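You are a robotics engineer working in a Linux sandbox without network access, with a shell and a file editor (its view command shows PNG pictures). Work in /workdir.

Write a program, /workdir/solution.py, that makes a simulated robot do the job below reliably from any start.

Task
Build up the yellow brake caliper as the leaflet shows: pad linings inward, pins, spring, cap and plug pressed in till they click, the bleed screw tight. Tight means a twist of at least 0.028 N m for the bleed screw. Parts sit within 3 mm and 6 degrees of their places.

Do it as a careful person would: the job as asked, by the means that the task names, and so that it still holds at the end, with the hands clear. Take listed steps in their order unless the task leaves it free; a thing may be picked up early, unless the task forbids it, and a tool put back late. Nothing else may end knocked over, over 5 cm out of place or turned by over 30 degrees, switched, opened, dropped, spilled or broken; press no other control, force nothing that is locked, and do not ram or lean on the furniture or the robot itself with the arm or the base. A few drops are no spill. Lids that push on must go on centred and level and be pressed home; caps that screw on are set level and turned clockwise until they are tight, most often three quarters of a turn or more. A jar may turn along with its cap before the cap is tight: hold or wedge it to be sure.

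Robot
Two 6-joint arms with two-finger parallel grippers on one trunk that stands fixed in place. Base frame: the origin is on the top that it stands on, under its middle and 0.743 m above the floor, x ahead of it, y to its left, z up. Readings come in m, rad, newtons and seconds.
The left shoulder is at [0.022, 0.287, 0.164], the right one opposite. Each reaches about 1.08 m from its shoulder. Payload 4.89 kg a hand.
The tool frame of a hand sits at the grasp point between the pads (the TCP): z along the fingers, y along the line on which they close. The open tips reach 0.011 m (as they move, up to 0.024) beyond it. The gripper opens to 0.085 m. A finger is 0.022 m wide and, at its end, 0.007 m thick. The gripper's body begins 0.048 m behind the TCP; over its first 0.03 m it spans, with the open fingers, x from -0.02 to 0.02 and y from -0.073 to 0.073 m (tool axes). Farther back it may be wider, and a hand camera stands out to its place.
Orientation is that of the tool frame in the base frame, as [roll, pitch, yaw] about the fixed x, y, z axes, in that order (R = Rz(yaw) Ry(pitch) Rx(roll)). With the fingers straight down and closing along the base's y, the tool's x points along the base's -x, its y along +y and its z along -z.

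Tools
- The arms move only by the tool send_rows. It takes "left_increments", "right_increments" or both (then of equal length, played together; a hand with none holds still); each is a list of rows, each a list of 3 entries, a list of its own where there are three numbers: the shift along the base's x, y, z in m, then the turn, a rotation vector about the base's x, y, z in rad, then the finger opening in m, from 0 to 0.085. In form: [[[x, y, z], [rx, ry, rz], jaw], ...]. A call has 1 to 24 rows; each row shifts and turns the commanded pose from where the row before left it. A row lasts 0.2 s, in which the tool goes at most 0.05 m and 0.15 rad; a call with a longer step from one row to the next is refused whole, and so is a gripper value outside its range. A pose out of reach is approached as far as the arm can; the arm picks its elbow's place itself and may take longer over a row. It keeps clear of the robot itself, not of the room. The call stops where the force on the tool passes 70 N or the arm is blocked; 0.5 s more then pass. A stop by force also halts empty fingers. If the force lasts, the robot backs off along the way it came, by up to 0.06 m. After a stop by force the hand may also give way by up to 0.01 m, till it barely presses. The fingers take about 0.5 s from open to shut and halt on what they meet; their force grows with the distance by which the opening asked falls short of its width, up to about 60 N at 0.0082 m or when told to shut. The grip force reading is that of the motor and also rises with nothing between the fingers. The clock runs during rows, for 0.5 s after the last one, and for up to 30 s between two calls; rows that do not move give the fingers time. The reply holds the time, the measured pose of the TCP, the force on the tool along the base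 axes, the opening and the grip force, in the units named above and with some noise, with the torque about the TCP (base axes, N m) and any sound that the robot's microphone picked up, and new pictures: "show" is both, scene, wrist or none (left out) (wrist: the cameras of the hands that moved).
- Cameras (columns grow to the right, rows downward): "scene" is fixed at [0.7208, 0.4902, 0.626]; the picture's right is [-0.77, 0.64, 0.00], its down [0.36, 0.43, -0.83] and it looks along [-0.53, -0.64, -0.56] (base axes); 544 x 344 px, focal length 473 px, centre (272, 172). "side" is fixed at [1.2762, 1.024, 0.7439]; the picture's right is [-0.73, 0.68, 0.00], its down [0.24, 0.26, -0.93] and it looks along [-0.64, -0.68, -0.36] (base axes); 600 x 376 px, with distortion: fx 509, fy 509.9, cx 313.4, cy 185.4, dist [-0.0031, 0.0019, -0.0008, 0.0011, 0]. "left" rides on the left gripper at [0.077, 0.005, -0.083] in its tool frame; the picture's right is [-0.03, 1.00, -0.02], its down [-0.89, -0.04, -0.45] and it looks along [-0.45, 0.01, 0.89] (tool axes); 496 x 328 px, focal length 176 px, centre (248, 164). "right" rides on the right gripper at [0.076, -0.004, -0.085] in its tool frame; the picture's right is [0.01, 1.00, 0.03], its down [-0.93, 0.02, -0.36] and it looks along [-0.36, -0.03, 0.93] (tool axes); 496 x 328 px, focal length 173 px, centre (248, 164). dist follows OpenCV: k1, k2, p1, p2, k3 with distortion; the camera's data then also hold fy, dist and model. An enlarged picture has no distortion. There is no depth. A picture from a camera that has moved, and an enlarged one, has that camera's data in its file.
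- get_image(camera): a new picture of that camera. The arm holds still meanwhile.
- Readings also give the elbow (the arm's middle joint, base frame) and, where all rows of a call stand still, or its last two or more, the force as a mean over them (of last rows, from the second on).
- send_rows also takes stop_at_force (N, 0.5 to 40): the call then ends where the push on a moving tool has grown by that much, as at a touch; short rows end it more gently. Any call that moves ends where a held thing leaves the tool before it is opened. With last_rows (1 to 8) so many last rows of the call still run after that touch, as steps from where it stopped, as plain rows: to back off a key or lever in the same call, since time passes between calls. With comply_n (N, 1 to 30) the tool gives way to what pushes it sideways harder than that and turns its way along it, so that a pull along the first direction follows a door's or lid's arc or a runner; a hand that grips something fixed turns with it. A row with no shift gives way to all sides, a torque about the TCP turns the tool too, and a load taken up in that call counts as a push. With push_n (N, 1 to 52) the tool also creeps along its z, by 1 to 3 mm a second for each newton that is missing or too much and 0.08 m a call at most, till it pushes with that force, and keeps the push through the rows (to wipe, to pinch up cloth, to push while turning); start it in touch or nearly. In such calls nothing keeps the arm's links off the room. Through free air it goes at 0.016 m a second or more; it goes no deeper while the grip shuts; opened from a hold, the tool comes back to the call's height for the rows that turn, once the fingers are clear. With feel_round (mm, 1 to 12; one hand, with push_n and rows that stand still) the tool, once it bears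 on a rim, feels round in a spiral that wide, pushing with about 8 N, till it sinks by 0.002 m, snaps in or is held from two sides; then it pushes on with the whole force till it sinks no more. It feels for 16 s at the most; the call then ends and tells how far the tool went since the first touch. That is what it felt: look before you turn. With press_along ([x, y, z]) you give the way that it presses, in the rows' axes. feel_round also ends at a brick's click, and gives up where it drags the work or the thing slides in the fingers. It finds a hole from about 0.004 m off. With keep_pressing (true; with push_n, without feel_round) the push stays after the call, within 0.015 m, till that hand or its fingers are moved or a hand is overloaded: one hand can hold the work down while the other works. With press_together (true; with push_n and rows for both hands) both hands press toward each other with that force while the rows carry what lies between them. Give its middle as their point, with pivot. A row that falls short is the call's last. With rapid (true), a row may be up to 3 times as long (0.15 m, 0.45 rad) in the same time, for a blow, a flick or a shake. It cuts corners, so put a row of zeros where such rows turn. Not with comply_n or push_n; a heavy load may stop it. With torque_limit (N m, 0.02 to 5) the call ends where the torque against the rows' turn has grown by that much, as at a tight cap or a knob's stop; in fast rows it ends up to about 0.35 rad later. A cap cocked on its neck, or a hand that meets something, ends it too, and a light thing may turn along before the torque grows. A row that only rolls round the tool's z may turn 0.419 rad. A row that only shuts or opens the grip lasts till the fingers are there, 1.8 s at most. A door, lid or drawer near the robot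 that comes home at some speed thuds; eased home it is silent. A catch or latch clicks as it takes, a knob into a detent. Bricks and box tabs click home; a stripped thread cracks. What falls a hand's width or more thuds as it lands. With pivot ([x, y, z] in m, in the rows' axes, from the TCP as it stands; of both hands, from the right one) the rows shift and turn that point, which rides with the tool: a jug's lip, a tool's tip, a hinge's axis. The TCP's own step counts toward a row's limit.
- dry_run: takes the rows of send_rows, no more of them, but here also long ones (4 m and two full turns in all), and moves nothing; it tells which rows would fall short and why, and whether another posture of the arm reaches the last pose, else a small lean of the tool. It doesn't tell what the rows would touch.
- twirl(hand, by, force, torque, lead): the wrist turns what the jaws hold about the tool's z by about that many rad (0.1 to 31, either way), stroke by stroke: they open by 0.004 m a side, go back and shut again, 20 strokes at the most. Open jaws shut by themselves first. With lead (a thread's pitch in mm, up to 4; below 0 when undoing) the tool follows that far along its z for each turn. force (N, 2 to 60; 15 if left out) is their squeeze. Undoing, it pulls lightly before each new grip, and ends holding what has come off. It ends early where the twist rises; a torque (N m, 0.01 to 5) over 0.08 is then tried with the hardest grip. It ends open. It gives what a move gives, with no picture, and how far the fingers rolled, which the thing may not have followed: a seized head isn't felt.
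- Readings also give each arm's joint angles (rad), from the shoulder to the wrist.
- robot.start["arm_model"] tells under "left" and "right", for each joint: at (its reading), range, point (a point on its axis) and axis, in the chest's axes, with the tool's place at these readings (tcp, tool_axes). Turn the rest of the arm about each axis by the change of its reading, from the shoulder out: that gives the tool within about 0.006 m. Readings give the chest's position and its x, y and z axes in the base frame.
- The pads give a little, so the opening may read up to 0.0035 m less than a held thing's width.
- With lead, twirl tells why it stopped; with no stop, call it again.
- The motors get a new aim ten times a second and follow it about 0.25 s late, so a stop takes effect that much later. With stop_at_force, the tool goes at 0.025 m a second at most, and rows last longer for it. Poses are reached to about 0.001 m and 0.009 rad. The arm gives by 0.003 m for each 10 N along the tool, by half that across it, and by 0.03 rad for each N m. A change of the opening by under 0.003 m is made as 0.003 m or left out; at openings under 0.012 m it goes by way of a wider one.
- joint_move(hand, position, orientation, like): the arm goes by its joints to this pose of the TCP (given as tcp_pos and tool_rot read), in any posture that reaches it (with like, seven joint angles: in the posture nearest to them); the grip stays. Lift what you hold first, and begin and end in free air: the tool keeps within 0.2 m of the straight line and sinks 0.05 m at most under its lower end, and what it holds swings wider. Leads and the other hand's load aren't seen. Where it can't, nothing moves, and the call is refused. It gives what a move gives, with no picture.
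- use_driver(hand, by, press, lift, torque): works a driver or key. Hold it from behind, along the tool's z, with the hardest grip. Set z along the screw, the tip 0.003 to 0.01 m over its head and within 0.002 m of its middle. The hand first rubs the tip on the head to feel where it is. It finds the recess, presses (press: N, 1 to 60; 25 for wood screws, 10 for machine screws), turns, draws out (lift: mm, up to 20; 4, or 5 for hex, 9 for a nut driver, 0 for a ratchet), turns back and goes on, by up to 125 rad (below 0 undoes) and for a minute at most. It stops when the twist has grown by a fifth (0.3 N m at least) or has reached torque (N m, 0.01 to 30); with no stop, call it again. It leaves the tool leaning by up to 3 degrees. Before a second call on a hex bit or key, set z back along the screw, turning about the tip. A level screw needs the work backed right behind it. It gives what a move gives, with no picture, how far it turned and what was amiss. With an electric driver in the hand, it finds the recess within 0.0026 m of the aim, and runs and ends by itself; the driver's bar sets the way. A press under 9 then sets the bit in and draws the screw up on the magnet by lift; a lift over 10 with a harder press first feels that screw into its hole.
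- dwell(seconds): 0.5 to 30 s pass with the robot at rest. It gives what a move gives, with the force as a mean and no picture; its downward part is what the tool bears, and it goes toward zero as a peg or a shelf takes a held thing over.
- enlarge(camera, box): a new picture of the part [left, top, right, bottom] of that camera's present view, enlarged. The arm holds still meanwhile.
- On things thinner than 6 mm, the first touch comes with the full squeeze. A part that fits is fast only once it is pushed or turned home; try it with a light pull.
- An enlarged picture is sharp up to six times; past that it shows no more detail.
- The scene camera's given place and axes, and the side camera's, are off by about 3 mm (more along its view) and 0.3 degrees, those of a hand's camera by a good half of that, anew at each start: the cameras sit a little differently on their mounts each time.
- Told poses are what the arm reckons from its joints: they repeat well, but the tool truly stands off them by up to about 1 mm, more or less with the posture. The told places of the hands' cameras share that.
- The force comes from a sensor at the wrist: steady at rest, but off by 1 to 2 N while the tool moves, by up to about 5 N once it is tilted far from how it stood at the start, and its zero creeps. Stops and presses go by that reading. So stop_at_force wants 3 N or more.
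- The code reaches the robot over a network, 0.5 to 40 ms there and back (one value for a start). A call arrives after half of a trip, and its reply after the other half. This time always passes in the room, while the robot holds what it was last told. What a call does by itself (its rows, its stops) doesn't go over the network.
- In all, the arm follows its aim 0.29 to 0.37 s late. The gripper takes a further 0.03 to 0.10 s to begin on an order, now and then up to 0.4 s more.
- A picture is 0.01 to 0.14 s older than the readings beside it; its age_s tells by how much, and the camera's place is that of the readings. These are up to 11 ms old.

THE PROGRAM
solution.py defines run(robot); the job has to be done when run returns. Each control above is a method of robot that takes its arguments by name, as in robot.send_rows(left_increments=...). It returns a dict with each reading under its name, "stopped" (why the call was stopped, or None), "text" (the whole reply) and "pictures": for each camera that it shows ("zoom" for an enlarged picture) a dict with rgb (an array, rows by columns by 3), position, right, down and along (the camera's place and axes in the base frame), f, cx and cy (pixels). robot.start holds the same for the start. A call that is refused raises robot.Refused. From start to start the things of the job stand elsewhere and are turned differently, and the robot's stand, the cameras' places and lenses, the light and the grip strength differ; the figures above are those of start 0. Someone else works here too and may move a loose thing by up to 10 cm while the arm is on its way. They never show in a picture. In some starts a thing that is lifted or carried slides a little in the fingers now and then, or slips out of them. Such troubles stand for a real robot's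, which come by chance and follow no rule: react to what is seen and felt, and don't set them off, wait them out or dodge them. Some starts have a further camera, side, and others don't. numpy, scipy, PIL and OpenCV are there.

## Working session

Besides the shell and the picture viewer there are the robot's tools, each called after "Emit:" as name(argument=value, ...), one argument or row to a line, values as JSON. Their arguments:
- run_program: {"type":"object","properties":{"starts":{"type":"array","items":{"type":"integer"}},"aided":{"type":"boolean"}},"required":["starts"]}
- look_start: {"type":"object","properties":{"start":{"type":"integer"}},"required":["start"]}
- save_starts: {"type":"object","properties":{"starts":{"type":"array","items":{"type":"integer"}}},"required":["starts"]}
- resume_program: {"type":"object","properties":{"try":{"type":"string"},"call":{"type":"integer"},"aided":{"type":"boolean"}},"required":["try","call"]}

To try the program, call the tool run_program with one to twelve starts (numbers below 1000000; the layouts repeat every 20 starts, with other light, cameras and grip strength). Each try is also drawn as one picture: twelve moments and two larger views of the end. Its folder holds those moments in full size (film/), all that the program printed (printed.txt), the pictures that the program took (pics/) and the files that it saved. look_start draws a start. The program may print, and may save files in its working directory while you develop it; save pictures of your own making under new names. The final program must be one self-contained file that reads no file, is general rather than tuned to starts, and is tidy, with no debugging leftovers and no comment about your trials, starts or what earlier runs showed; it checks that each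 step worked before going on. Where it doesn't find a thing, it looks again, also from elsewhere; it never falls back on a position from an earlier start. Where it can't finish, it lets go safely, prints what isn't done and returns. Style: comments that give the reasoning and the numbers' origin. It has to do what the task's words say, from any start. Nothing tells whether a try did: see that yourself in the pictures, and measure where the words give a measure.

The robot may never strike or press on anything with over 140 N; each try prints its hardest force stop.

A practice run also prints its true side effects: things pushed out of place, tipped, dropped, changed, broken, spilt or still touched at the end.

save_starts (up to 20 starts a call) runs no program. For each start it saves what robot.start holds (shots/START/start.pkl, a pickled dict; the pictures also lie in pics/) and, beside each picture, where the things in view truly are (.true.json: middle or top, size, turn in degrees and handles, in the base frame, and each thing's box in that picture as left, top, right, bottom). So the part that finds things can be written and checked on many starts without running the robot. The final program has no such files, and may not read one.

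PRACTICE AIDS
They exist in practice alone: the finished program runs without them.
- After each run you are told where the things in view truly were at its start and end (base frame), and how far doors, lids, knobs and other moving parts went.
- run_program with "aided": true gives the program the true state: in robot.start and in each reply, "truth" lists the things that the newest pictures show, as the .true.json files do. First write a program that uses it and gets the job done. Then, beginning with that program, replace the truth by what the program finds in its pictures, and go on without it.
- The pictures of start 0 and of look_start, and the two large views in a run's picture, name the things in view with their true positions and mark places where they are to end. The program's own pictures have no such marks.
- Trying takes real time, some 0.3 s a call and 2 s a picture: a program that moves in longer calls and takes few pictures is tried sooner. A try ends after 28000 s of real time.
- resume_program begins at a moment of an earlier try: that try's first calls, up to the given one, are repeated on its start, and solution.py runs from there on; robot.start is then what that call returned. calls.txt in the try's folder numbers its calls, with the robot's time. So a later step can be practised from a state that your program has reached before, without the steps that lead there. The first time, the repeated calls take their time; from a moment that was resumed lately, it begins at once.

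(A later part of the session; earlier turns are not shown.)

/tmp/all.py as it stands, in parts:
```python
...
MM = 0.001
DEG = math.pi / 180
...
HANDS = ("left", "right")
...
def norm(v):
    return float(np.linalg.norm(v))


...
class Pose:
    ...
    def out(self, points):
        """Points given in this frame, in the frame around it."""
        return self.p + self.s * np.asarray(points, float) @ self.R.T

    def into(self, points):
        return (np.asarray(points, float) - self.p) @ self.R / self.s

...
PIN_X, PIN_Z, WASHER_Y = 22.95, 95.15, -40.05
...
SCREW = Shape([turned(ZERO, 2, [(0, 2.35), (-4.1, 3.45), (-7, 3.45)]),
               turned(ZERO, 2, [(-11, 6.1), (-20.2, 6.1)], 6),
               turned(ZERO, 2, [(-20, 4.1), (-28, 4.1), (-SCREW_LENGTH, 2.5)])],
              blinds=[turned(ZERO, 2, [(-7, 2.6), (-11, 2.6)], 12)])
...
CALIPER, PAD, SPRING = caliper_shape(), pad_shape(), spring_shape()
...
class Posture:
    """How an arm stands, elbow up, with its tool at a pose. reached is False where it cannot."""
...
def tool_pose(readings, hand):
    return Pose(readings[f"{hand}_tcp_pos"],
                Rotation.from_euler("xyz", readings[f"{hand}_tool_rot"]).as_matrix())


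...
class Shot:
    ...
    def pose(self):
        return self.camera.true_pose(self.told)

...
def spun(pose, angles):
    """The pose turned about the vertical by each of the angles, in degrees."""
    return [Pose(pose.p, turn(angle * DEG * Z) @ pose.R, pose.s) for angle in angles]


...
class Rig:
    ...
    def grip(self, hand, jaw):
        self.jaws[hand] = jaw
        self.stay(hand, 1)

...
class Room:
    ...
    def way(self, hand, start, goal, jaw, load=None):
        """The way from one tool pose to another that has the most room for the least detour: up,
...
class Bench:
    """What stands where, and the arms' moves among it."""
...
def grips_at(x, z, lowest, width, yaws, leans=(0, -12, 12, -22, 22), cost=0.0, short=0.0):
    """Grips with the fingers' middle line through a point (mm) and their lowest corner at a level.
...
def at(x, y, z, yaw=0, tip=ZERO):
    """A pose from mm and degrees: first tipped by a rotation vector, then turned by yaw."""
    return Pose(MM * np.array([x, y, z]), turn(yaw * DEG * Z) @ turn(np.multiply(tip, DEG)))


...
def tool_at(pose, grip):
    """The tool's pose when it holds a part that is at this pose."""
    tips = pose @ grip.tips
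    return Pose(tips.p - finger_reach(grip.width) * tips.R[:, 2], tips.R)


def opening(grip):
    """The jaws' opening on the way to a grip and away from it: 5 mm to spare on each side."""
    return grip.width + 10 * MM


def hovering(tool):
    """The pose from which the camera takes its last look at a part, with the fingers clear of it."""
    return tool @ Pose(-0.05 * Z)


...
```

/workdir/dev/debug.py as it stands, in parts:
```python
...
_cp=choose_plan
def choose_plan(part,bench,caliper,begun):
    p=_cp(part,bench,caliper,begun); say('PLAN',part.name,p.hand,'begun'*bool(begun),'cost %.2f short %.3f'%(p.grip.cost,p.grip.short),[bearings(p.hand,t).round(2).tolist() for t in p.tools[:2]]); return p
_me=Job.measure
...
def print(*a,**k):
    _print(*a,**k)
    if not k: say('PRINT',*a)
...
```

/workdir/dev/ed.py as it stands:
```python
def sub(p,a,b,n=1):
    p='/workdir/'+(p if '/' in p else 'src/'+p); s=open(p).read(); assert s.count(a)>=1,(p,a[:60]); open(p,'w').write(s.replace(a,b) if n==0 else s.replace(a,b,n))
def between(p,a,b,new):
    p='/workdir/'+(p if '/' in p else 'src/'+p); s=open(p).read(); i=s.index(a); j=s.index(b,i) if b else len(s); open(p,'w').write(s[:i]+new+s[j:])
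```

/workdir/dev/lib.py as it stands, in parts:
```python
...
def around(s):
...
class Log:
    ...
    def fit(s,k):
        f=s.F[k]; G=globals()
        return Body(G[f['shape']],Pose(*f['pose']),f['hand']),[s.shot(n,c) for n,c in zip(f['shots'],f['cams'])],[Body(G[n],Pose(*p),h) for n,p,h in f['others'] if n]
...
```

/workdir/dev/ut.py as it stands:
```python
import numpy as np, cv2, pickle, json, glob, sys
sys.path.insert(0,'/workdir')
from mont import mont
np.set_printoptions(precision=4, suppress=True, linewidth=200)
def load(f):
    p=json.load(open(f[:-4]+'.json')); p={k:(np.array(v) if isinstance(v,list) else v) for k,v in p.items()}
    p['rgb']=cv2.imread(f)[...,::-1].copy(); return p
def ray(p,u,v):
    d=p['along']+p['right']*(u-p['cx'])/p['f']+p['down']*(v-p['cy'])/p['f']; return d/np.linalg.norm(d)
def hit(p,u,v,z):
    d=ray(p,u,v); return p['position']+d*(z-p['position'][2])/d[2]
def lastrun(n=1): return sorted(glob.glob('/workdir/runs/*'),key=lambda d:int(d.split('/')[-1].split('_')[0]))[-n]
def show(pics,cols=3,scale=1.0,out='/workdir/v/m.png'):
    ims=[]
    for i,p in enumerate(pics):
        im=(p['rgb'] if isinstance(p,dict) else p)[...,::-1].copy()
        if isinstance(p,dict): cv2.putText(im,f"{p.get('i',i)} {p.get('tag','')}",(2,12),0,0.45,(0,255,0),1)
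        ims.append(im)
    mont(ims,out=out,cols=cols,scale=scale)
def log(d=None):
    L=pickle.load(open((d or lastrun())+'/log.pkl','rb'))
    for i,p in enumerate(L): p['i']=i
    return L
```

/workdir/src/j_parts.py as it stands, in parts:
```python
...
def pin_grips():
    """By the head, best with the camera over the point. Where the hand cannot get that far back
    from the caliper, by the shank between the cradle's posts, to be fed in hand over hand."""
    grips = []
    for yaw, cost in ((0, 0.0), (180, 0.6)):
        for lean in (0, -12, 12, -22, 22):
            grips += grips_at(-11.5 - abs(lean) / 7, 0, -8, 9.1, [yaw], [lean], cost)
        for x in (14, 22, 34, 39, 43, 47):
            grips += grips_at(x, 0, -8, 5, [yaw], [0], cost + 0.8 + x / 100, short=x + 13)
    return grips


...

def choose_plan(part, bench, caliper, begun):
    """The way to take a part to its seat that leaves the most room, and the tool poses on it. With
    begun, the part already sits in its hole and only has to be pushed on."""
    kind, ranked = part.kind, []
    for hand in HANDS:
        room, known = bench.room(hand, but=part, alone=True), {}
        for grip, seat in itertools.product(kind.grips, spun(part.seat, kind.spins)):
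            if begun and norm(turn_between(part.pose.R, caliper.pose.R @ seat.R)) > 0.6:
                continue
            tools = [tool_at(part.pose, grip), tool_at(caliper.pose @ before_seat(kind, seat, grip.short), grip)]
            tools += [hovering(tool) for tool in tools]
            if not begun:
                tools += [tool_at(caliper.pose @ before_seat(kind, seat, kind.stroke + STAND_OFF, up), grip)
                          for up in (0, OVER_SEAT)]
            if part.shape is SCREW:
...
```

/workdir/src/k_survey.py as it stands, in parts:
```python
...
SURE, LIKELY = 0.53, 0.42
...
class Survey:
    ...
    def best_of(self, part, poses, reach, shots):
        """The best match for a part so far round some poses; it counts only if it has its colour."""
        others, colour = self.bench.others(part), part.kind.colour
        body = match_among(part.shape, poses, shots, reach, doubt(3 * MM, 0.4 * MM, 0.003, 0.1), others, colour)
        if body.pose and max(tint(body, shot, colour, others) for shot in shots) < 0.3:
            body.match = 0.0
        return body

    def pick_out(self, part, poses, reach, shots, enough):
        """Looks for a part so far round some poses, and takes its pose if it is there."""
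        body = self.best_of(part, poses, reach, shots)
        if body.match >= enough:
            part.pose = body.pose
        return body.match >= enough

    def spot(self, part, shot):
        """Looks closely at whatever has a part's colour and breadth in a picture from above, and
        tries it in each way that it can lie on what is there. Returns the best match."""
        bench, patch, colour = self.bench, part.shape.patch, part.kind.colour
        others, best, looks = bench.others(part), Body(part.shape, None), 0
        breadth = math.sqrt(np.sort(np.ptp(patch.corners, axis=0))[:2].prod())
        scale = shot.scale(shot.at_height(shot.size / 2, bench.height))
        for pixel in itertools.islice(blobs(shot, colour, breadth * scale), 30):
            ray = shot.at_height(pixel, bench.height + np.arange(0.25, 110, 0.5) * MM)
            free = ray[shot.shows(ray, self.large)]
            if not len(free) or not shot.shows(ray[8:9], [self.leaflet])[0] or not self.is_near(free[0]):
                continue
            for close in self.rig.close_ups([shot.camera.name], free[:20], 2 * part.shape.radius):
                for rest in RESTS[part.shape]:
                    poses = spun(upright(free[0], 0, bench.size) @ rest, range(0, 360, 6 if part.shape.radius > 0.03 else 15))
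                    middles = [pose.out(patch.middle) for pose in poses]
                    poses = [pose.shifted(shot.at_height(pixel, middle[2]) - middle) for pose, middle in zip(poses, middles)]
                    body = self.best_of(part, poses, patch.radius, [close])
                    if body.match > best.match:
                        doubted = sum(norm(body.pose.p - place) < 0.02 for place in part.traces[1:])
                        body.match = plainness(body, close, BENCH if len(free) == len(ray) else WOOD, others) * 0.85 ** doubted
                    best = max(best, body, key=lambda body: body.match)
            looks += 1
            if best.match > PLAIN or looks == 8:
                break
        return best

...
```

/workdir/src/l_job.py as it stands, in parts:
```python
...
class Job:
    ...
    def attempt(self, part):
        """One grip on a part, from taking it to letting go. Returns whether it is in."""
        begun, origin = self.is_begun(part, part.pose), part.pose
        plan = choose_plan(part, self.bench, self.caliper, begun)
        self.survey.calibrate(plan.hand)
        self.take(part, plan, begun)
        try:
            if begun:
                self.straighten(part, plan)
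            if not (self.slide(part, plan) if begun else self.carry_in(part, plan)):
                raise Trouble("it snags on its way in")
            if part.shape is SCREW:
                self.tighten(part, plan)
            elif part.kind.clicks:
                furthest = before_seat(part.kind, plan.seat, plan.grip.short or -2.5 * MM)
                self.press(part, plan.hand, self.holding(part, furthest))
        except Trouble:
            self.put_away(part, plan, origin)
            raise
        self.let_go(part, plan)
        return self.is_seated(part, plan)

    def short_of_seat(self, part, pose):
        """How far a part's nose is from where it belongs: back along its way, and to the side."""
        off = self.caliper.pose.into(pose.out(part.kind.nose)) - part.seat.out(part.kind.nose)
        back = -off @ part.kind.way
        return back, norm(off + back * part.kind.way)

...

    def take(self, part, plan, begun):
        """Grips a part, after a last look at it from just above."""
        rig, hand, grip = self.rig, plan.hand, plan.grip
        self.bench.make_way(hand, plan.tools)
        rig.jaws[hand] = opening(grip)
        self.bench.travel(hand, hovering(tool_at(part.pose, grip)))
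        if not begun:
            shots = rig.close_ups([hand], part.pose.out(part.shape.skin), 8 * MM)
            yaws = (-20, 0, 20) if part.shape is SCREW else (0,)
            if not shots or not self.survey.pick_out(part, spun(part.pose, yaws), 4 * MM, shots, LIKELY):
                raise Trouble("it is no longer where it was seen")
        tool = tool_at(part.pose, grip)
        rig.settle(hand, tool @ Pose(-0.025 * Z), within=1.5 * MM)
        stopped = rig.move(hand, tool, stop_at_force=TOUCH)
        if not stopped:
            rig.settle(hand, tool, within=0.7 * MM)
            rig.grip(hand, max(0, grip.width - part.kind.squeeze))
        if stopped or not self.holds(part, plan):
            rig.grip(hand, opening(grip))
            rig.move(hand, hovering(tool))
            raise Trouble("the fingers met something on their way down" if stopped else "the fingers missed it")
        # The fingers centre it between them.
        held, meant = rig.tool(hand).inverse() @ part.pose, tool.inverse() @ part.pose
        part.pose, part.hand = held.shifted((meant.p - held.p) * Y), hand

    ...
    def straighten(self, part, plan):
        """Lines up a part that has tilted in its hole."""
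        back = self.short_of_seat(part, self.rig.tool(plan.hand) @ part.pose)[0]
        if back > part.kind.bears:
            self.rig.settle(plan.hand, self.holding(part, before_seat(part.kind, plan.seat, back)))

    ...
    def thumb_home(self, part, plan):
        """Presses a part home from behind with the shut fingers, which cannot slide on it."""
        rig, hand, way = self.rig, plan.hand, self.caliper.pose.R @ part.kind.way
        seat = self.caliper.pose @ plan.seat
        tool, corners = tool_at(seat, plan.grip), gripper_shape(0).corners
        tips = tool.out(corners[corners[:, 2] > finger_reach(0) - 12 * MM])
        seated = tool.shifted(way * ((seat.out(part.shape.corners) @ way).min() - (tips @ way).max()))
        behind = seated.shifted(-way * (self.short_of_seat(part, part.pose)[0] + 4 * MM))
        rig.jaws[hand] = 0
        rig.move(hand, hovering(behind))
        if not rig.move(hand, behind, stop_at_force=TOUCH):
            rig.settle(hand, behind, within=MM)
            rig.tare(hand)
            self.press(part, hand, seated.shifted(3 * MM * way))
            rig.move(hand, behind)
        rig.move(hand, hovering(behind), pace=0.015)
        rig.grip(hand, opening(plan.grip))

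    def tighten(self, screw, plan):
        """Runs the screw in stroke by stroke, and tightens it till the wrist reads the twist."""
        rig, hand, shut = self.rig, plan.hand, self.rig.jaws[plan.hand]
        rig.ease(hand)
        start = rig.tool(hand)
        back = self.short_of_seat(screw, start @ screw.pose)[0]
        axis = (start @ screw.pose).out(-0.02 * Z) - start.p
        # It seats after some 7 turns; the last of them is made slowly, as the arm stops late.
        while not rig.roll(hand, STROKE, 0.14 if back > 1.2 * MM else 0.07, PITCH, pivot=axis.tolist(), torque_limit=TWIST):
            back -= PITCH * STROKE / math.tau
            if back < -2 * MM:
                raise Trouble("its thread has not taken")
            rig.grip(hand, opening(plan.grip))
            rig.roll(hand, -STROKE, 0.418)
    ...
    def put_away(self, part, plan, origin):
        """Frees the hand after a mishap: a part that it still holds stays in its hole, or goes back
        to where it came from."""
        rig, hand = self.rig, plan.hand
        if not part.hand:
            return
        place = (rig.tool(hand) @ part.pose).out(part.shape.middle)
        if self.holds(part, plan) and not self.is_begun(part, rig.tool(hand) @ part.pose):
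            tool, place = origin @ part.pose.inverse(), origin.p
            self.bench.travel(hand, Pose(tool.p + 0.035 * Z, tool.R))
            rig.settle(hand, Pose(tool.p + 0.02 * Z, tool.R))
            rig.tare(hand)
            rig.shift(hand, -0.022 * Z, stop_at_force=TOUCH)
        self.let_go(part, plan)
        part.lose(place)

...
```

```bash
cd /workdir/dev && cat >> lib.py <<'EOF'
class FakeRig:
    def __init__(s,read): s.readings=read; s.jaws={h:0.02 for h in HANDS}
    def tool(s,h): return tool_pose(s.readings,h)
def bench_at(L,k):
    """Bench as it stood at fit k"""
    b,shots,o=L.fit(k); B=Bench(FakeRig(L.S[L.F[k]['shots'][0]]['read'])); B.things=o
    cal=[t for t in o+[b] if t.shape is CALIPER][0]; B.height,B.size=cal.pose.p[2],cal.pose.s
    return B,cal,b
EOF
sed -n 296,300p ../runs/028_start53/trace.txt | cut -c1-130
cat > t11.py <<'EOF'
from lib import *
import re
L=Log('028_start53')
k=[i for i,f in enumerate(L.F) if f['caller']=='settled' and f['shape']=='PIN'][30]
B,cal,b=bench_at(L,k); print(k,cal.pose.p,cal.pose.yaw/DEG,cal.pose.into(b.pose.p))
for px in (-PIN_X,PIN_X):
  seat=at(px,WASHER_Y,PIN_Z,90)
  for hand in HANDS:
    room=B.room(hand,alone=True)
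    for yaw in (0,180):
      for lean in (-35,-22,-12,0,12,22,35):
        row=[]
        for d in (10,20,30,40,50,60,70,80,95):   # finger middle this far before the washer
            g=grips_at(-d,0,-8,5,[yaw],[lean])[0]
            t=tool_at(cal.pose@seat,g)
            row.append(min(room.around(Posture(hand,q),opening(g),at_fingers=1.5*MM) for q in (t,hovering(t))))
        if max(row)>0: print(px,hand,yaw,lean,np.round(row,2))
EOF
python t11.py
```

```text
 237.2  fit#132 settled PIN [49.2, 39.4, 84.5] [-0.5, -3.7, -4.7] s0.996 d[-0.1, 0.2, -4.1] m0.62 n273 ['le63', 'sc64']
 237.2  fit#133 settled PIN [48.0, 39.4, 82.8] [-0.3, -5.6, -4.6] s0.996 d[-1.4, 0.2, -1.8] m0.76 n275 ['le63', 'sc64']
 237.2  fit#134 settled PIN [42.4, 40.1, 87.8] [-0.5, -0.3, -4.8] s0.996 d[-2.9, 0.6, -0.8] m0.43 n265 ['le63', 'sc64']
 237.2  fit#135 settled PIN [47.7, 39.3, 82.7] [-0.6, -5.3, -4.4] s0.996 d[2.2, -0.3, -1.7] m0.77 n273 ['le63', 'sc64']
 237.2 MEASURE second pin  [ -0.3 -51.6  -6.2] 5.3
139 [ 0.1403  0.0546 -0.0061] -94.5841520694688 [ 0.0217 -0.0862  0.0944]
-22.95 left 0 -35 [1.   1.   1.   0.82 0.65 0.61 0.53 0.54 0.76]
-22.95 left 0 -22 [1.   1.   1.   1.   1.   1.   1.   1.   0.32]
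-22.95 left 0 -12 [ 1.    1.    1.    1.    1.    1.    1.    0.53 -0.39]
-22.95 left 0 0 [ 1.    1.    1.    1.    1.    0.87  0.2  -0.39 -1.06]
-22.95 left 0 12 [ 1.    1.    1.    1.    0.51 -0.12 -0.67 -1.08 -1.37]
-22.95 left 0 22 [ 0.66  0.5   0.37 -0.12 -0.65 -1.05 -1.28 -1.42 -1.33]
-22.95 left 0 35 [ 0.06 -0.53 -1.01 -1.32 -1.45 -1.44 -1.53 -1.4  -0.86]
-22.95 left 180 -35 [ 0.06 -0.53 -1.01 -1.32 -1.45 -1.44 -1.53 -1.4  -0.86]
-22.95 left 180 -22 [ 0.66  0.5   0.37 -0.12 -0.65 -1.05 -1.28 -1.42 -1.33]
-22.95 left 180 -12 [ 1.    1.    1.    1.    0.51 -0.12 -0.67 -1.08 -1.37]
-22.95 left 180 0 [ 1.    1.    1.    1.    1.    0.87  0.2  -0.39 -1.06]
-22.95 left 180 12 [ 1.    1.    1.    1.    1.    1.    1.    0.53 -0.39]
-22.95 left 180 22 [1.   1.   1.   1.   1.   1.   1.   1.   0.32]
-22.95 left 180 35 [1. 1. 1. 1. 1. 1. 1. 1. 1.]
-22.95 right 0 -35 [1.   1.   1.   0.82 0.65 0.61 0.53 0.54 0.76]
-22.95 right 0 -22 [1.   1.   1.   1.   1.   1.   1.   1.   0.32]
-22.95 right 0 -12 [ 1.    1.    1.    1.    1.    1.    1.    0.53 -0.39]
-22.95 right 0 0 [ 1.    1.    0.73  0.37  0.01 -0.36 -0.74 -1.12 -1.68]
-22.95 right 180 0 [ 1.    1.    0.73  0.37  0.01 -0.36 -0.74 -1.12 -1.68]
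-22.95 right 180 12 [ 1.    1.    1.    1.    1.    1.    1.    0.53 -0.39]
-22.95 right 180 22 [1.   1.   1.   1.   1.   1.   1.   1.   0.32]
-22.95 right 180 35 [1. 1. 1. 1. 1. 1. 1. 1. 1.]
22.95 left 0 -35 [  1.     1.     1.     0.81   0.65   0.6   -1.96  -6.03 -10.51]
22.95 left 0 -22 [  1.     1.     1.     1.     1.     1.    -3.3   -6.87 -12.07]
22.95 left 0 -12 [  1.     1.     1.     1.     1.     0.15  -4.22  -7.53 -14.74]
22.95 left 0 0 [  1.     1.     1.     0.77   0.17  -1.16  -6.26 -11.09 -17.13]
22.95 left 0 12 [  0.73   0.3   -0.11  -0.51  -1.15  -4.64  -9.59 -14.3  -18.66]
22.95 left 180 12 [  0.36  -0.01  -0.36  -0.65  -0.88  -1.02  -4.22  -7.53 -14.74]
22.95 left 180 22 [  1.     0.98   0.57   0.18  -0.17  -0.48  -3.3   -6.87 -12.07]
22.95 left 180 35 [  1.     1.     1.     1.     1.     0.74  -1.96  -6.03 -10.51]
22.95 right 0 -35 [  1.     1.     1.     0.81   0.65   0.6   -1.96  -6.03 -10.51]
22.95 right 0 -22 [  1.     1.     1.     1.     1.     1.    -3.3   -6.87 -12.07]
22.95 right 0 -12 [  1.     1.     1.     1.     1.     0.15  -4.22  -7.53 -14.74]
22.95 right 0 0 [  1.     1.     1.     0.77   0.17  -1.16  -6.26 -11.09 -17.13]
22.95 right 180 12 [  0.36  -0.01  -0.36  -0.65  -0.88  -1.02  -4.22  -7.53 -14.74]
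22.95 right 180 22 [  1.     0.98   0.57   0.18  -0.17  -0.48  -3.3   -6.87 -12.07]
22.95 right 180 35 [  1.     1.     1.     1.     1.     0.74  -1.96  -6.03 -10.51]
```

```bash
cd /workdir/dev && cp -r ../src /tmp/src_ctx5_start && python - <<'EOF'
from ed import *
sub('j_parts.py','''            grips += grips_at(x, 0, -8, 5, [yaw], [0], cost + 0.8 + x / 100, short=x + 13)''',
'''            grips += grips_at(x, 0, -8, 5, [yaw], (0, -22, 22), cost + 0.6 + x / 50, short=x + 13)''')
sub('j_parts.py','''def choose_plan(part, bench, caliper, begun):
    """The way to take a part to its seat that leaves the most room, and the tool poses on it. With
    begun, the part already sits in its hole and only has to be pushed on."""
    kind, ranked = part.kind, []
''','''def short_of_seat(part, pose, caliper):
    """How far a part's nose is from where it belongs: back along its way, and to the side."""
    off = caliper.pose.into(pose.out(part.kind.nose)) - part.seat.out(part.kind.nose)
    back = -off @ part.kind.way
    return back, norm(off + back * part.kind.way)


def is_begun(part, pose, caliper):
    """Whether a part at this pose sits in its hole, if not all the way."""
    back, aside = short_of_seat(part, pose, caliper)
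    return back < part.kind.stroke - MM and aside < 6 * MM


def choose_plan(part, bench, caliper):
    """The way to take a part to its seat that leaves the most room, and the tool poses on it. A part
    that already sits in its hole only has to be pushed on."""
    kind, ranked = part.kind, []
    begun, back = is_begun(part, part.pose, caliper), short_of_seat(part, part.pose, caliper)[0]
    grips = [grip for grip in kind.grips if not begun or grip.short <= max(0, back - 10 * MM)]
''')
sub('j_parts.py','itertools.product(kind.grips, spun(part.seat, kind.spins))','itertools.product(grips, spun(part.seat, kind.spins))')
between('l_job.py','    def short_of_seat(self, part, pose):','    def take(self','')
import re
p='/workdir/src/l_job.py'; s=open(p).read()
s=s.replace('self.is_begun(part, part.pose)','is_begun(part, part.pose, self.caliper)')
s=s.replace('self.is_begun(part, rig.tool(hand) @ part.pose)','is_begun(part, rig.tool(hand) @ part.pose, self.caliper)')
s=s.replace('self.short_of_seat(part, self.rig.tool(plan.hand) @ part.pose)','short_of_seat(part, self.rig.tool(plan.hand) @ part.pose, self.caliper)')
s=s.replace('self.short_of_seat(part, part.pose)','short_of_seat(part, part.pose, self.caliper)')
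s=s.replace('self.short_of_seat(screw, start @ screw.pose)','short_of_seat(screw, start @ screw.pose, self.caliper)')
s=s.replace('choose_plan(part, self.bench, self.caliper, begun)','choose_plan(part, self.bench, self.caliper)')
s=s.replace('''            yaws = (-20, 0, 20) if part.shape is SCREW else (0,)
            if not shots or not self.survey.pick_out(part, spun(part.pose, yaws), 4 * MM, shots, LIKELY):
''','''            if not shots or not self.survey.confirm(part, shots):
''')
open(p,'w').write(s)
sub('k_survey.py','''    def spot(self, part, shot):''','''    def confirm(self, part, shots):
        """Whether a part still lies where it was seen, give or take a few mm; measures it anew."""
        poses = spun(part.pose, (-20, 0, 20) if part.shape is SCREW else (0,))
        body = max((self.best_of(part, poses, reach, shots) for reach in (0, 5 * MM)), key=lambda body: body.match)
        if body.match >= LIKELY:
            part.pose = body.pose
        return body.match >= LIKELY

    def spot(self, part, shot):''')
sub('dev/debug.py','''def choose_plan(part,bench,caliper,begun):
    p=_cp(part,bench,caliper,begun);''','''def choose_plan(part,bench,caliper):
    begun=is_begun(part,part.pose,caliper); p=_cp(part,bench,caliper);''')
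EOF
grep -n "self.is_begun\|self.short_of" ../src/*.py; cd .. && ./mk.sh debug.py
```

```text
1965 solution.py
```

Emit:
run_program(
  starts=[55,56,57,58,59,60,61,62,63,64,65,66],
)

```text
start 55: the program ran to its end; ended at 521 s after 431 calls; force stops 0; side effects: none; picture: runs/029_start55/film.png
truly, at the start (base frame, m): caliper pad middle [0.393, -0.305, 0.05], turned 78.0 degrees; caliper pad middle [0.327, -0.291, 0.05], turned 78.0 degrees; pad pin middle [0.404, 0.104, 0.032], turned 60.0 degrees; pad pin middle [0.428, 0.146, 0.032], turned 60.0 degrees; pad spring middle [0.227, -0.276, 0.013], turned 74.0 degrees; bleed screw middle [0.41, 0.213, 0.024], turned 74.0 degrees; dust cap middle [0.462, 0.183, 0.027], turned -84.0 degrees; inlet plug middle [0.434, 0.255, 0.021], turned -110.0 degrees; small parts block middle [0.436, 0.17, 0.016], turned 60.0 degrees; pad rack middle [0.36, -0.298, 0.014], turned 78.0 degrees; leaflet middle [0.208, 0.006, 0.127], turned 89.0 degrees
truly, at the end (base frame, m): caliper pad middle [0.391, -0.114, 0.069], turned 89.0 degrees; caliper pad middle [0.43, -0.115, 0.069], turned -91.0 degrees; pad pin middle [0.416, -0.138, 0.097], turned 89.0 degrees; pad pin middle [0.417, -0.091, 0.097], turned 89.0 degrees; pad spring middle [0.41, -0.115, 0.107], turned 89.0 degrees; bleed screw middle [0.366, -0.059, 0.108], turned -118.0 degrees; dust cap middle [0.366, -0.059, 0.12], turned -102.0 degrees; inlet plug middle [0.365, -0.168, 0.105], turned -170.0 degrees
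front pad: stopped in row 5 (left hand): the held thing left the tool; the commanded pose is now the measured one
second pin: it is no longer where it was seen
real 581 s, cpu 45, 310 calls, 94 pictures

start 56: the program ran to its end; ended at 511 s after 393 calls; force stops 0; side effects: none; picture: runs/029_start56/film.png
truly, at the start (base frame, m): caliper pad middle [0.461, -0.414, 0.044], turned 76.0 degrees; caliper pad middle [0.394, -0.397, 0.044], turned 76.0 degrees; pad pin middle [0.508, 0.031, 0.026], turned 62.0 degrees; pad pin middle [0.531, 0.074, 0.026], turned 62.0 degrees; pad spring middle [0.293, -0.36, 0.007], turned 102.0 degrees; bleed screw middle [0.51, 0.142, 0.018], turned -51.0 degrees; dust cap middle [0.555, 0.09, 0.021], turned 157.0 degrees; inlet plug middle [0.534, 0.185, 0.015], turned 0.0 degrees; leaflet middle [0.217, -0.005, 0.129], turned 75.0 degrees; pad rack middle [0.428, -0.406, 0.008], turned 76.0 degrees; small parts block middle [0.537, 0.099, 0.01], turned 62.0 degrees
truly, at the end (base frame, m): caliper pad middle [0.47, -0.151, 0.064], turned 83.0 degrees; caliper pad middle [0.508, -0.155, 0.064], turned -97.0 degrees; pad pin middle [0.493, -0.177, 0.092], turned 84.0 degrees; pad pin middle [0.498, -0.13, 0.092], turned 83.0 degrees; pad spring middle [0.489, -0.153, 0.102], turned 83.0 degrees; bleed screw middle [0.451, -0.093, 0.103], turned -90.0 degrees; dust cap middle [0.451, -0.093, 0.116], turned 138.0 degrees; inlet plug middle [0.437, -0.202, 0.1], turned -40.0 degrees
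real 571 s, cpu 45, 286 calls, 86 pictures

start 57: the program ran to its end; ended at 520 s after 416 calls; force stops 0; side effects: none; picture: runs/029_start57/film.png
truly, at the start (base frame, m): caliper pad middle [0.534, -0.303, 0.047], turned 113.0 degrees; caliper pad middle [0.473, -0.328, 0.047], turned 113.0 degrees; pad pin middle [0.524, 0.083, 0.029], turned 121.0 degrees; pad pin middle [0.5, 0.123, 0.029], turned 121.0 degrees; pad spring middle [0.271, -0.294, 0.011], turned 126.0 degrees; bleed screw middle [0.435, 0.139, 0.022], turned 71.0 degrees; dust cap middle [0.495, 0.155, 0.024], turned -11.0 degrees; inlet plug middle [0.411, 0.179, 0.019], turned -136.0 degrees; small parts block middle [0.483, 0.14, 0.014], turned 121.0 degrees; pad rack middle [0.503, -0.315, 0.012], turned 113.0 degrees; leaflet middle [0.225, 0.054, 0.123], turned 86.0 degrees
truly, at the end (base frame, m): caliper pad middle [0.453, -0.095, 0.065], turned 95.0 degrees; caliper pad middle [0.49, -0.091, 0.065], turned -86.0 degrees; pad pin middle [0.475, -0.07, 0.092], turned 94.0 degrees; pad pin middle [0.479, -0.115, 0.092], turned 94.0 degrees; pad spring middle [0.471, -0.093, 0.102], turned 94.0 degrees; bleed screw middle [0.424, -0.044, 0.103], turned 130.0 degrees; dust cap middle [0.424, -0.044, 0.115], turned -7.0 degrees; inlet plug middle [0.433, -0.149, 0.1], turned -162.0 degrees
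real 595 s, cpu 70, 288 calls, 107 pictures

start 58: the program did not end by itself; ended at 165 s after 172 calls; force stops 0; side effects: none; picture: runs/029_start58/film.png
truly, at the start (base frame, m): caliper pad middle [0.525, -0.376, 0.04], turned -81.0 degrees; caliper pad middle [0.46, -0.386, 0.04], turned -81.0 degrees; pad pin middle [0.546, 0.103, 0.023], turned 75.0 degrees; pad pin middle [0.558, 0.148, 0.023], turned 75.0 degrees; pad spring middle [0.332, -0.355, 0.005], turned 94.0 degrees; bleed screw middle [0.524, 0.206, 0.015], turned -67.0 degrees; dust cap middle [0.595, 0.198, 0.018], turned -100.0 degrees; inlet plug middle [0.537, 0.251, 0.013], turned -65.0 degrees; pad rack middle [0.493, -0.38, 0.006], turned 99.0 degrees; small parts block middle [0.559, 0.172, 0.008], turned 75.0 degrees; leaflet middle [0.299, -0.012, 0.12], turned 80.0 degrees
truly, at the end (base frame, m): caliper pad middle [0.48, -0.147, 0.059], turned 86.0 degrees; caliper pad middle [0.517, -0.149, 0.059], turned -94.0 degrees; pad pin middle [0.507, -0.126, 0.086], turned 86.0 degrees; pad pin middle [0.503, -0.17, 0.086], turned 87.0 degrees; pad spring middle [0.332, -0.355, 0.005], turned 94.0 degrees; bleed screw middle [0.524, 0.206, 0.015], turned -67.0 degrees; dust cap middle [0.595, 0.198, 0.018], turned -100.0 degrees; inlet plug middle [0.537, 0.251, 0.013], turned -65.0 degrees; leaflet middle [0.299, -0.012, 0.12], turned 80.0 degrees; pad rack middle [0.492, -0.38, 0.006], turned 99.0 degrees; small parts block middle [0.559, 0.172, 0.008], turned 75.0 degrees

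start 59: the program ran to its end; ended at 840 s after 945 calls; force stops 0; side effects: bc pin1 is still touched; picture: runs/029_start59/film.png
truly, at the start (base frame, m): caliper pad middle [0.123, 0.279, 0.046], turned 81.0 degrees; caliper pad middle [0.189, 0.269, 0.046], turned 81.0 degrees; pad pin middle [0.115, -0.146, 0.028], turned -126.0 degrees; pad pin middle [0.088, -0.185, 0.028], turned -126.0 degrees; pad spring middle [0.263, 0.106, 0.01], turned -94.0 degrees; bleed screw middle [0.099, -0.251, 0.021], turned -116.0 degrees; dust cap middle [0.031, -0.193, 0.023], turned 76.0 degrees; inlet plug middle [0.072, -0.29, 0.018], turned 130.0 degrees; leaflet middle [0.423, -0.178, 0.131], turned -110.0 degrees; brake cleaner can middle [0.643, 0.477, 0.111], turned -88.0 degrees
truly, at the end (base frame, m): caliper pad middle [0.122, 0.032, 0.065], turned 84.0 degrees; caliper pad middle [0.159, 0.028, 0.065], turned -96.0 degrees; pad pin middle [0.137, 0.053, 0.092], turned -96.0 degrees; pad pin middle [0.064, 0.012, 0.07], turned -115.0 degrees; pad spring middle [0.263, 0.106, 0.01], turned -94.0 degrees; bleed screw middle [0.095, -0.253, 0.021], turned -119.0 degrees; dust cap middle [0.028, -0.193, 0.023], turned 76.0 degrees; inlet plug middle [0.066, -0.291, 0.018], turned 129.0 degrees
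second pin: it snags on its way in
second pin: it snags on its way in
second pin: it snags on its way in
second pin: it does not show where it was let go
second pin: the left arm has no free way to [ 0.18  -0.376  0.188]
second pin: the left arm has no free way to [ 0.18  -0.376  0.188]
second pin: the left arm has no free way to [ 0.18  -0.376  0.188]
second pin: the left arm has no free way to [ 0.191 -0.401  0.188]
second pin: the left arm has no free way to [ 0.18  -0.376  0.188]
second pin: the left arm has no free way to [ 0.18  -0.376  0.188]
Stopped: the second pin is not in after 10 attempts. Not fitted: second pin, spring, bleed screw, inlet plug, dust cap
real 1043 s, cpu 173, 305 calls, 542 pictures

start 60: the program did not end by itself; ended at 37 s after 46 calls; force stops 0; side effects: none; picture: runs/029_start60/film.png
truly, at the start (base frame, m): caliper pad middle [0.265, -0.225, 0.045], turned -86.0 degrees; caliper pad middle [0.201, -0.229, 0.045], turned -86.0 degrees; pad pin middle [0.221, 0.107, 0.028], turned 101.0 degrees; pad pin middle [0.213, 0.152, 0.028], turned 101.0 degrees; pad spring middle [0.107, -0.208, 0.01], turned 99.0 degrees; bleed screw middle [0.157, 0.188, 0.02], turned -94.0 degrees; dust cap middle [0.242, 0.215, 0.023], turned 117.0 degrees; inlet plug middle [0.149, 0.234, 0.018], turned -12.0 degrees
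truly, at the end (base frame, m): caliper pad middle [0.265, -0.225, 0.045], turned -86.0 degrees; caliper pad middle [0.201, -0.229, 0.045], turned -86.0 degrees; pad pin middle [0.221, 0.107, 0.028], turned 101.0 degrees; pad pin middle [0.213, 0.152, 0.028], turned 101.0 degrees; pad spring middle [0.107, -0.208, 0.01], turned 99.0 degrees; bleed screw middle [0.157, 0.188, 0.02], turned -94.0 degrees; dust cap middle [0.242, 0.215, 0.023], turned 117.0 degrees; inlet plug middle [0.149, 0.234, 0.018], turned -12.0 degrees

start 61: the program ran to its end; ended at 525 s after 423 calls; force stops 0; side effects: none; picture: runs/029_start61/film.png
truly, at the start (base frame, m): caliper pad middle [0.505, -0.252, 0.044], turned 100.0 degrees; caliper pad middle [0.437, -0.264, 0.044], turned 100.0 degrees; pad pin middle [0.455, 0.154, 0.026], turned 91.0 degrees; pad pin middle [0.455, 0.203, 0.026], turned 91.0 degrees; pad spring middle [0.358, -0.312, 0.007], turned 87.0 degrees; bleed screw middle [0.404, 0.251, 0.018], turned 59.0 degrees; dust cap middle [0.471, 0.238, 0.021], turned 76.0 degrees; inlet plug middle [0.403, 0.3, 0.015], turned -172.0 degrees; small parts block middle [0.448, 0.227, 0.01], turned 91.0 degrees; pad rack middle [0.471, -0.258, 0.008], turned 100.0 degrees; leaflet middle [0.209, 0.017, 0.129], turned 96.0 degrees
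truly, at the end (base frame, m): caliper pad middle [0.52, -0.05, 0.064], turned -83.0 degrees; caliper pad middle [0.483, -0.055, 0.064], turned 97.0 degrees; pad pin middle [0.505, -0.028, 0.092], turned 97.0 degrees; pad pin middle [0.511, -0.074, 0.092], turned 97.0 degrees; pad spring middle [0.502, -0.052, 0.102], turned 97.0 degrees; bleed screw middle [0.45, -0.003, 0.103], turned 9.0 degrees; dust cap middle [0.45, -0.003, 0.115], turned 67.0 degrees; inlet plug middle [0.463, -0.112, 0.1], turned 165.0 degrees
real 554 s, cpu 34, 309 calls, 90 pictures

start 62: the program ran to its end; ended at 522 s after 386 calls; force stops 0; side effects: none; picture: runs/029_start62/film.png
truly, at the start (base frame, m): caliper pad middle [0.452, -0.355, 0.044], turned 127.0 degrees; caliper pad middle [0.399, -0.395, 0.044], turned 127.0 degrees; pad pin middle [0.564, 0.041, 0.026], turned 125.0 degrees; pad pin middle [0.537, 0.08, 0.026], turned 125.0 degrees; pad spring middle [0.376, -0.259, 0.008], turned 113.0 degrees; bleed screw middle [0.47, 0.092, 0.019], turned 55.0 degrees; dust cap middle [0.506, 0.131, 0.021], turned 46.0 degrees; inlet plug middle [0.443, 0.131, 0.016], turned 153.0 degrees; pad rack middle [0.426, -0.375, 0.009], turned 127.0 degrees; small parts block middle [0.519, 0.097, 0.011], turned 125.0 degrees; leaflet middle [0.175, -0.053, 0.12], turned 88.0 degrees
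truly, at the end (base frame, m): caliper pad middle [0.449, -0.153, 0.063], turned 91.0 degrees; caliper pad middle [0.487, -0.152, 0.063], turned -89.0 degrees; pad pin middle [0.474, -0.175, 0.09], turned 91.0 degrees; pad pin middle [0.474, -0.129, 0.09], turned 91.0 degrees; pad spring middle [0.468, -0.152, 0.1], turned 91.0 degrees; bleed screw middle [0.423, -0.1, 0.101], turned -136.0 degrees; dust cap middle [0.423, -0.1, 0.113], turned 33.0 degrees; inlet plug middle [0.425, -0.207, 0.098], turned 119.0 degrees
spring: the left arm has no free way to [ 0.387 -0.354  0.185]
real 582 s, cpu 62, 262 calls, 102 pictures

start 63: the program ran to its end; ended at 1300 s after 1617 calls; force stops 0; side effects: bc pin0 is still touched; picture: runs/029_start63/film.png
truly, at the start (base frame, m): caliper pad middle [0.066, 0.225, 0.047], turned -52.0 degrees; caliper pad middle [0.12, 0.266, 0.047], turned -52.0 degrees; pad pin middle [0.129, -0.152, 0.029], turned -78.0 degrees; pad pin middle [0.139, -0.2, 0.029], turned -78.0 degrees; pad spring middle [0.265, 0.158, 0.01], turned -86.0 degrees; bleed screw middle [0.198, -0.237, 0.021], turned -24.0 degrees; dust cap middle [0.107, -0.25, 0.024], turned -46.0 degrees; inlet plug middle [0.208, -0.285, 0.018], turned -5.0 degrees; leaflet middle [0.494, 0.128, 0.13], turned -103.0 degrees
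truly, at the end (base frame, m): caliper pad middle [0.152, 0.053, 0.066], turned -85.0 degrees; caliper pad middle [0.114, 0.05, 0.066], turned 96.0 degrees; pad pin middle [0.065, 0.014, 0.093], turned -77.0 degrees; pad pin middle [0.125, 0.073, 0.094], turned -85.0 degrees; pad spring middle [0.265, 0.158, 0.01], turned -86.0 degrees; bleed screw middle [0.198, -0.239, 0.021], turned -25.0 degrees; dust cap middle [0.107, -0.251, 0.024], turned -46.0 degrees; inlet plug middle [0.208, -0.286, 0.018], turned -5.0 degrees
second pin: it does not show where it was let go
second pin: neither hand has room to take the second pin to its seat
second pin: neither hand has room to take the second pin to its seat
second pin: neither hand has room to take the second pin to its seat
second pin: neither hand has room to take the second pin to its seat
second pin: neither hand has room to take the second pin to its seat
second pin: neither hand has room to take the second pin to its seat
second pin: neither hand has room to take the second pin to its seat
second pin: neither hand has room to take the second pin to its seat
second pin: neither hand has room to take the second pin to its seat
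Stopped: the second pin is not in after 10 attempts. Not fitted: second pin, spring, bleed screw, inlet plug, dust cap
real 1649 s, cpu 296, 377 calls, 1088 pictures

start 64: the program did not end by itself; ended at 49 s after 83 calls; force stops 0; side effects: none; picture: runs/029_start64/film.png
truly, at the start (base frame, m): caliper pad middle [0.182, -0.267, 0.045], turned -98.0 degrees; caliper pad middle [0.116, -0.258, 0.045], turned -98.0 degrees; pad pin middle [0.095, 0.166, 0.028], turned 97.0 degrees; pad pin middle [0.089, 0.213, 0.028], turned 97.0 degrees; pad spring middle [0.03, -0.254, 0.009], turned 91.0 degrees; dust cap middle [0.128, 0.26, 0.022], turned 99.0 degrees; inlet plug middle [0.029, 0.301, 0.017], turned -125.0 degrees; pad rack middle [0.149, -0.263, 0.01], turned 82.0 degrees
truly, at the end (base frame, m): caliper pad middle [0.182, -0.267, 0.045], turned -98.0 degrees; caliper pad middle [0.116, -0.258, 0.045], turned -98.0 degrees; pad pin middle [0.095, 0.166, 0.028], turned 97.0 degrees; pad pin middle [0.089, 0.213, 0.028], turned 97.0 degrees; pad spring middle [0.03, -0.254, 0.009], turned 91.0 degrees; bleed screw middle [0.035, 0.254, 0.02], turned -29.0 degrees; dust cap middle [0.128, 0.26, 0.022], turned 99.0 degrees; inlet plug middle [0.029, 0.301, 0.017], turned -125.0 degrees

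start 65: the program ran to its end; ended at 492 s after 398 calls; force stops 0; side effects: none; picture: runs/029_start65/film.png
truly, at the start (base frame, m): caliper pad middle [0.513, -0.416, 0.045], turned 80.0 degrees; caliper pad middle [0.446, -0.405, 0.045], turned 80.0 degrees; pad pin middle [0.531, 0.084, 0.027], turned 91.0 degrees; pad pin middle [0.529, 0.132, 0.027], turned 91.0 degrees; pad spring middle [0.346, -0.381, 0.009], turned 85.0 degrees; bleed screw middle [0.478, 0.18, 0.019], turned 103.0 degrees; dust cap middle [0.562, 0.166, 0.022], turned -71.0 degrees; inlet plug middle [0.477, 0.228, 0.017], turned -113.0 degrees; pad rack middle [0.479, -0.41, 0.01], turned 80.0 degrees; leaflet middle [0.284, 0.026, 0.12], turned 77.0 degrees; small parts block middle [0.523, 0.156, 0.012], turned 91.0 degrees
truly, at the end (base frame, m): caliper pad middle [0.469, -0.128, 0.065], turned 86.0 degrees; caliper pad middle [0.507, -0.13, 0.065], turned -94.0 degrees; pad pin middle [0.492, -0.153, 0.093], turned 86.0 degrees; pad pin middle [0.495, -0.106, 0.093], turned 87.0 degrees; pad spring middle [0.488, -0.129, 0.102], turned 86.0 degrees; bleed screw middle [0.447, -0.072, 0.104], turned -170.0 degrees; dust cap middle [0.447, -0.072, 0.116], turned -75.0 degrees; inlet plug middle [0.44, -0.181, 0.101], turned -148.0 degrees
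real 551 s, cpu 48, 290 calls, 88 pictures

start 66: the program ran to its end; ended at 745 s after 871 calls; force stops 0; side effects: none; picture: runs/029_start66/film.png
truly, at the start (base frame, m): caliper pad middle [0.054, 0.135, 0.044], turned 90.0 degrees; caliper pad middle [0.123, 0.135, 0.044], turned 90.0 degrees; pad pin middle [0.221, -0.234, 0.025], turned -83.0 degrees; pad pin middle [0.227, -0.283, 0.025], turned -83.0 degrees; pad spring middle [0.194, 0.23, 0.006], turned -93.0 degrees; bleed screw middle [0.284, -0.326, 0.017], turned -40.0 degrees; dust cap middle [0.198, -0.328, 0.02], turned -157.0 degrees; inlet plug middle [0.29, -0.376, 0.015], turned -92.0 degrees; leaflet middle [0.44, -0.158, 0.129], turned -90.0 degrees; brake cleaner can middle [0.564, 0.404, 0.108], turned -78.0 degrees
truly, at the end (base frame, m): caliper pad middle [0.115, -0.052, 0.064], turned 89.0 degrees; caliper pad middle [0.154, -0.053, 0.064], turned -91.0 degrees; pad pin middle [0.221, -0.234, 0.025], turned -83.0 degrees; pad pin middle [0.072, -0.027, 0.089], turned -93.0 degrees; pad spring middle [0.194, 0.23, 0.006], turned -93.0 degrees; bleed screw middle [0.284, -0.326, 0.017], turned -40.0 degrees; dust cap middle [0.198, -0.328, 0.02], turned -157.0 degrees; inlet plug middle [0.29, -0.376, 0.015], turned -92.0 degrees
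first pin: the left arm has no free way to [ 0.054 -0.027  0.14 ]
first pin: it snags on its way in
first pin: it snags on its way in
first pin: it does not show where it was let go
first pin: the right arm has no free way to [0.241 0.388 0.182]
first pin: the right arm has no free way to [0.241 0.388 0.182]
first pin: the right arm has no free way to [0.241 0.388 0.182]
first pin: the right arm has no free way to [0.241 0.388 0.182]
first pin: the right arm has no free way to [0.241 0.388 0.182]
first pin: the right arm has no free way to [0.241 0.388 0.182]
Stopped: the first pin is not in after 10 attempts. Not fitted: first pin, second pin, spring, bleed screw, inlet plug, dust cap
real 879 s, cpu 172, 233 calls, 538 pictures
```

```bash
cd /workdir; for s in 58 60 64; do echo == $s; ls runs/029_start$s | tr '\n' ' '; echo; tail -c 600 runs/029_start$s/printed.txt; tail -3 runs/029_start$s/calls.txt | cut -c1-200; tail -3 runs/029_start$s/trace.txt | cut -c1-200; done; free -g; nproc
```

```text
== 58
calls.txt film film.png pics printed.txt solution.py trace.txt 
170 162.8 s enlarge
171 164.2 s enlarge
172 164.6 s enlarge
 161.2 let_go grip r 1  [551.4, -128.8, 101.7] F [0.5, 0.2, 0.7] gap 19.2 0.2 
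 162.7 attempt let_go r 4  [551.3, -129.1, 151.2] F [0.2, 0.2, 0.2] gap 19.2 0.0 
 162.7  fit#137 close_look CALIPER [498.2, -147.6, -7.9] [0.1, -0.0, 86.1] s0.982 d[0.1, -0.2, -0.0] m0.70 n1496 ['ri84']
== 60
calls.txt film film.png pics printed.txt solution.py trace.txt 
44 37.1 s enlarge
45 37.1 s enlarge
46 37.1 s enlarge
  34.1  fit#44 match_among LEAFLET [-220.6, -96.4, -5.9] [0.0, 0.0, 46.0] s0.960 d[-5.2, 5.4, -0.1] m0.25 n919 ['le6', 'ri7', 'sc8', 'le29', 'ri30', 'le31', 'ri32', 'sc33']
  34.1  fit#45 match_among LEAFLET [-214.4, -76.3, -5.8] [-0.0, -0.0, 110.5] s1.047 d[-4.0, 1.7, 0.0] m0.21 n439 ['le6', 'ri7', 'sc8', 'le29', 'ri30', 'le31', 'ri32', 'sc33']
  34.1  fit#46 match_among LEAFLET [-198.8, -90.3, -5.9] [0.0, 0.0, 114.8] s1.063 d[5.5, -0.2, -0.1] m0.21 n472 ['le6', 'ri7', 'sc8', 'le29', 'ri30', 'le31', 'ri32', 'sc33']
== 64
calls.txt film film.png pics printed.txt solution.py trace.txt 
81 42.8 s enlarge
82 45.2 s dry_run
83 48.7 s send_rows
  32.2 PLAN back pad left  cost 0.00 short 0.000 [[1.2, 0.69, 0.09, 2.57], [1.17, 0.45, 0.11, -0.35]]
  32.2  way right [-0.06  0.26  0.62 -0.  ] [ 0.14  0.27  0.6  -1.5 ] room 0.25 top 0.62 n 13
  48.7 make_way travel r 14  [308.3, -249.3, 599.3] F [0.0, 0.3, 0.0] gap 85.2 0.1 
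               total        used        free      shared  buff/cache   available
Mem:               3           0           3           0           0           3
Swap:              0           0           0
2
```

```bash
cd /workdir && for s in 55 56 57 58 59 60 61 62 63 64 65 66; do d=runs/029_start$s; echo $s $(stat -c '%y' $d/solution.py | cut -c12-19) first $(stat -c '%y' $d/pics/$(ls $d/pics | head -1) | cut -c12-19) trace $(stat -c '%y' $d/trace.txt | cut -c12-19) film $(stat -c '%y' $d/film.png | cut -c12-19) $(du -sm $d | cut -f1)MB; done; dmesg 2>/dev/null | tail -5; cat /sys/fs/cgroup/memory.max /sys/fs/cgroup/memory.events /sys/fs/cgroup/memory.peak 2>/dev/null; df -h /workdir /tmp; free -m
```

```text
55 01:57:41 first 00:00:00 trace 02:07:23 film 00:00:00 52MB
56 01:57:41 first 00:00:00 trace 02:07:13 film 00:00:00 44MB
57 01:57:18 first 00:00:00 trace 02:07:13 film 00:00:00 55MB
58 01:58:06 first 00:00:00 trace 02:02:51 film 00:00:00 27MB
59 01:58:04 first 00:00:00 trace 02:15:29 film 00:00:00 262MB
60 01:57:17 first 00:00:00 trace 01:58:32 film 00:00:00 15MB
61 01:57:40 first 00:00:00 trace 02:06:55 film 00:00:00 45MB
62 01:57:17 first 00:00:00 trace 02:07:00 film 00:00:00 55MB
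63 01:57:42 first 00:00:00 trace 02:25:12 film 00:00:00 451MB
64 01:57:16 first 00:00:00 trace 01:59:01 film 00:00:00 25MB
65 01:58:06 first 00:00:00 trace 02:07:19 film 00:00:00 47MB
66 01:58:04 first 00:00:00 trace 02:12:44 film 00:00:00 242MB
Filesystem      Size  Used Avail Use% Mounted on
/dev/vda        252G  4.8G   77G   6% /
/dev/vda        252G  4.8G   77G   6% /
               total        used        free      shared  buff/cache   available
Mem:            3983         291        3770          13          91        3692
Swap:              0           0           0
```

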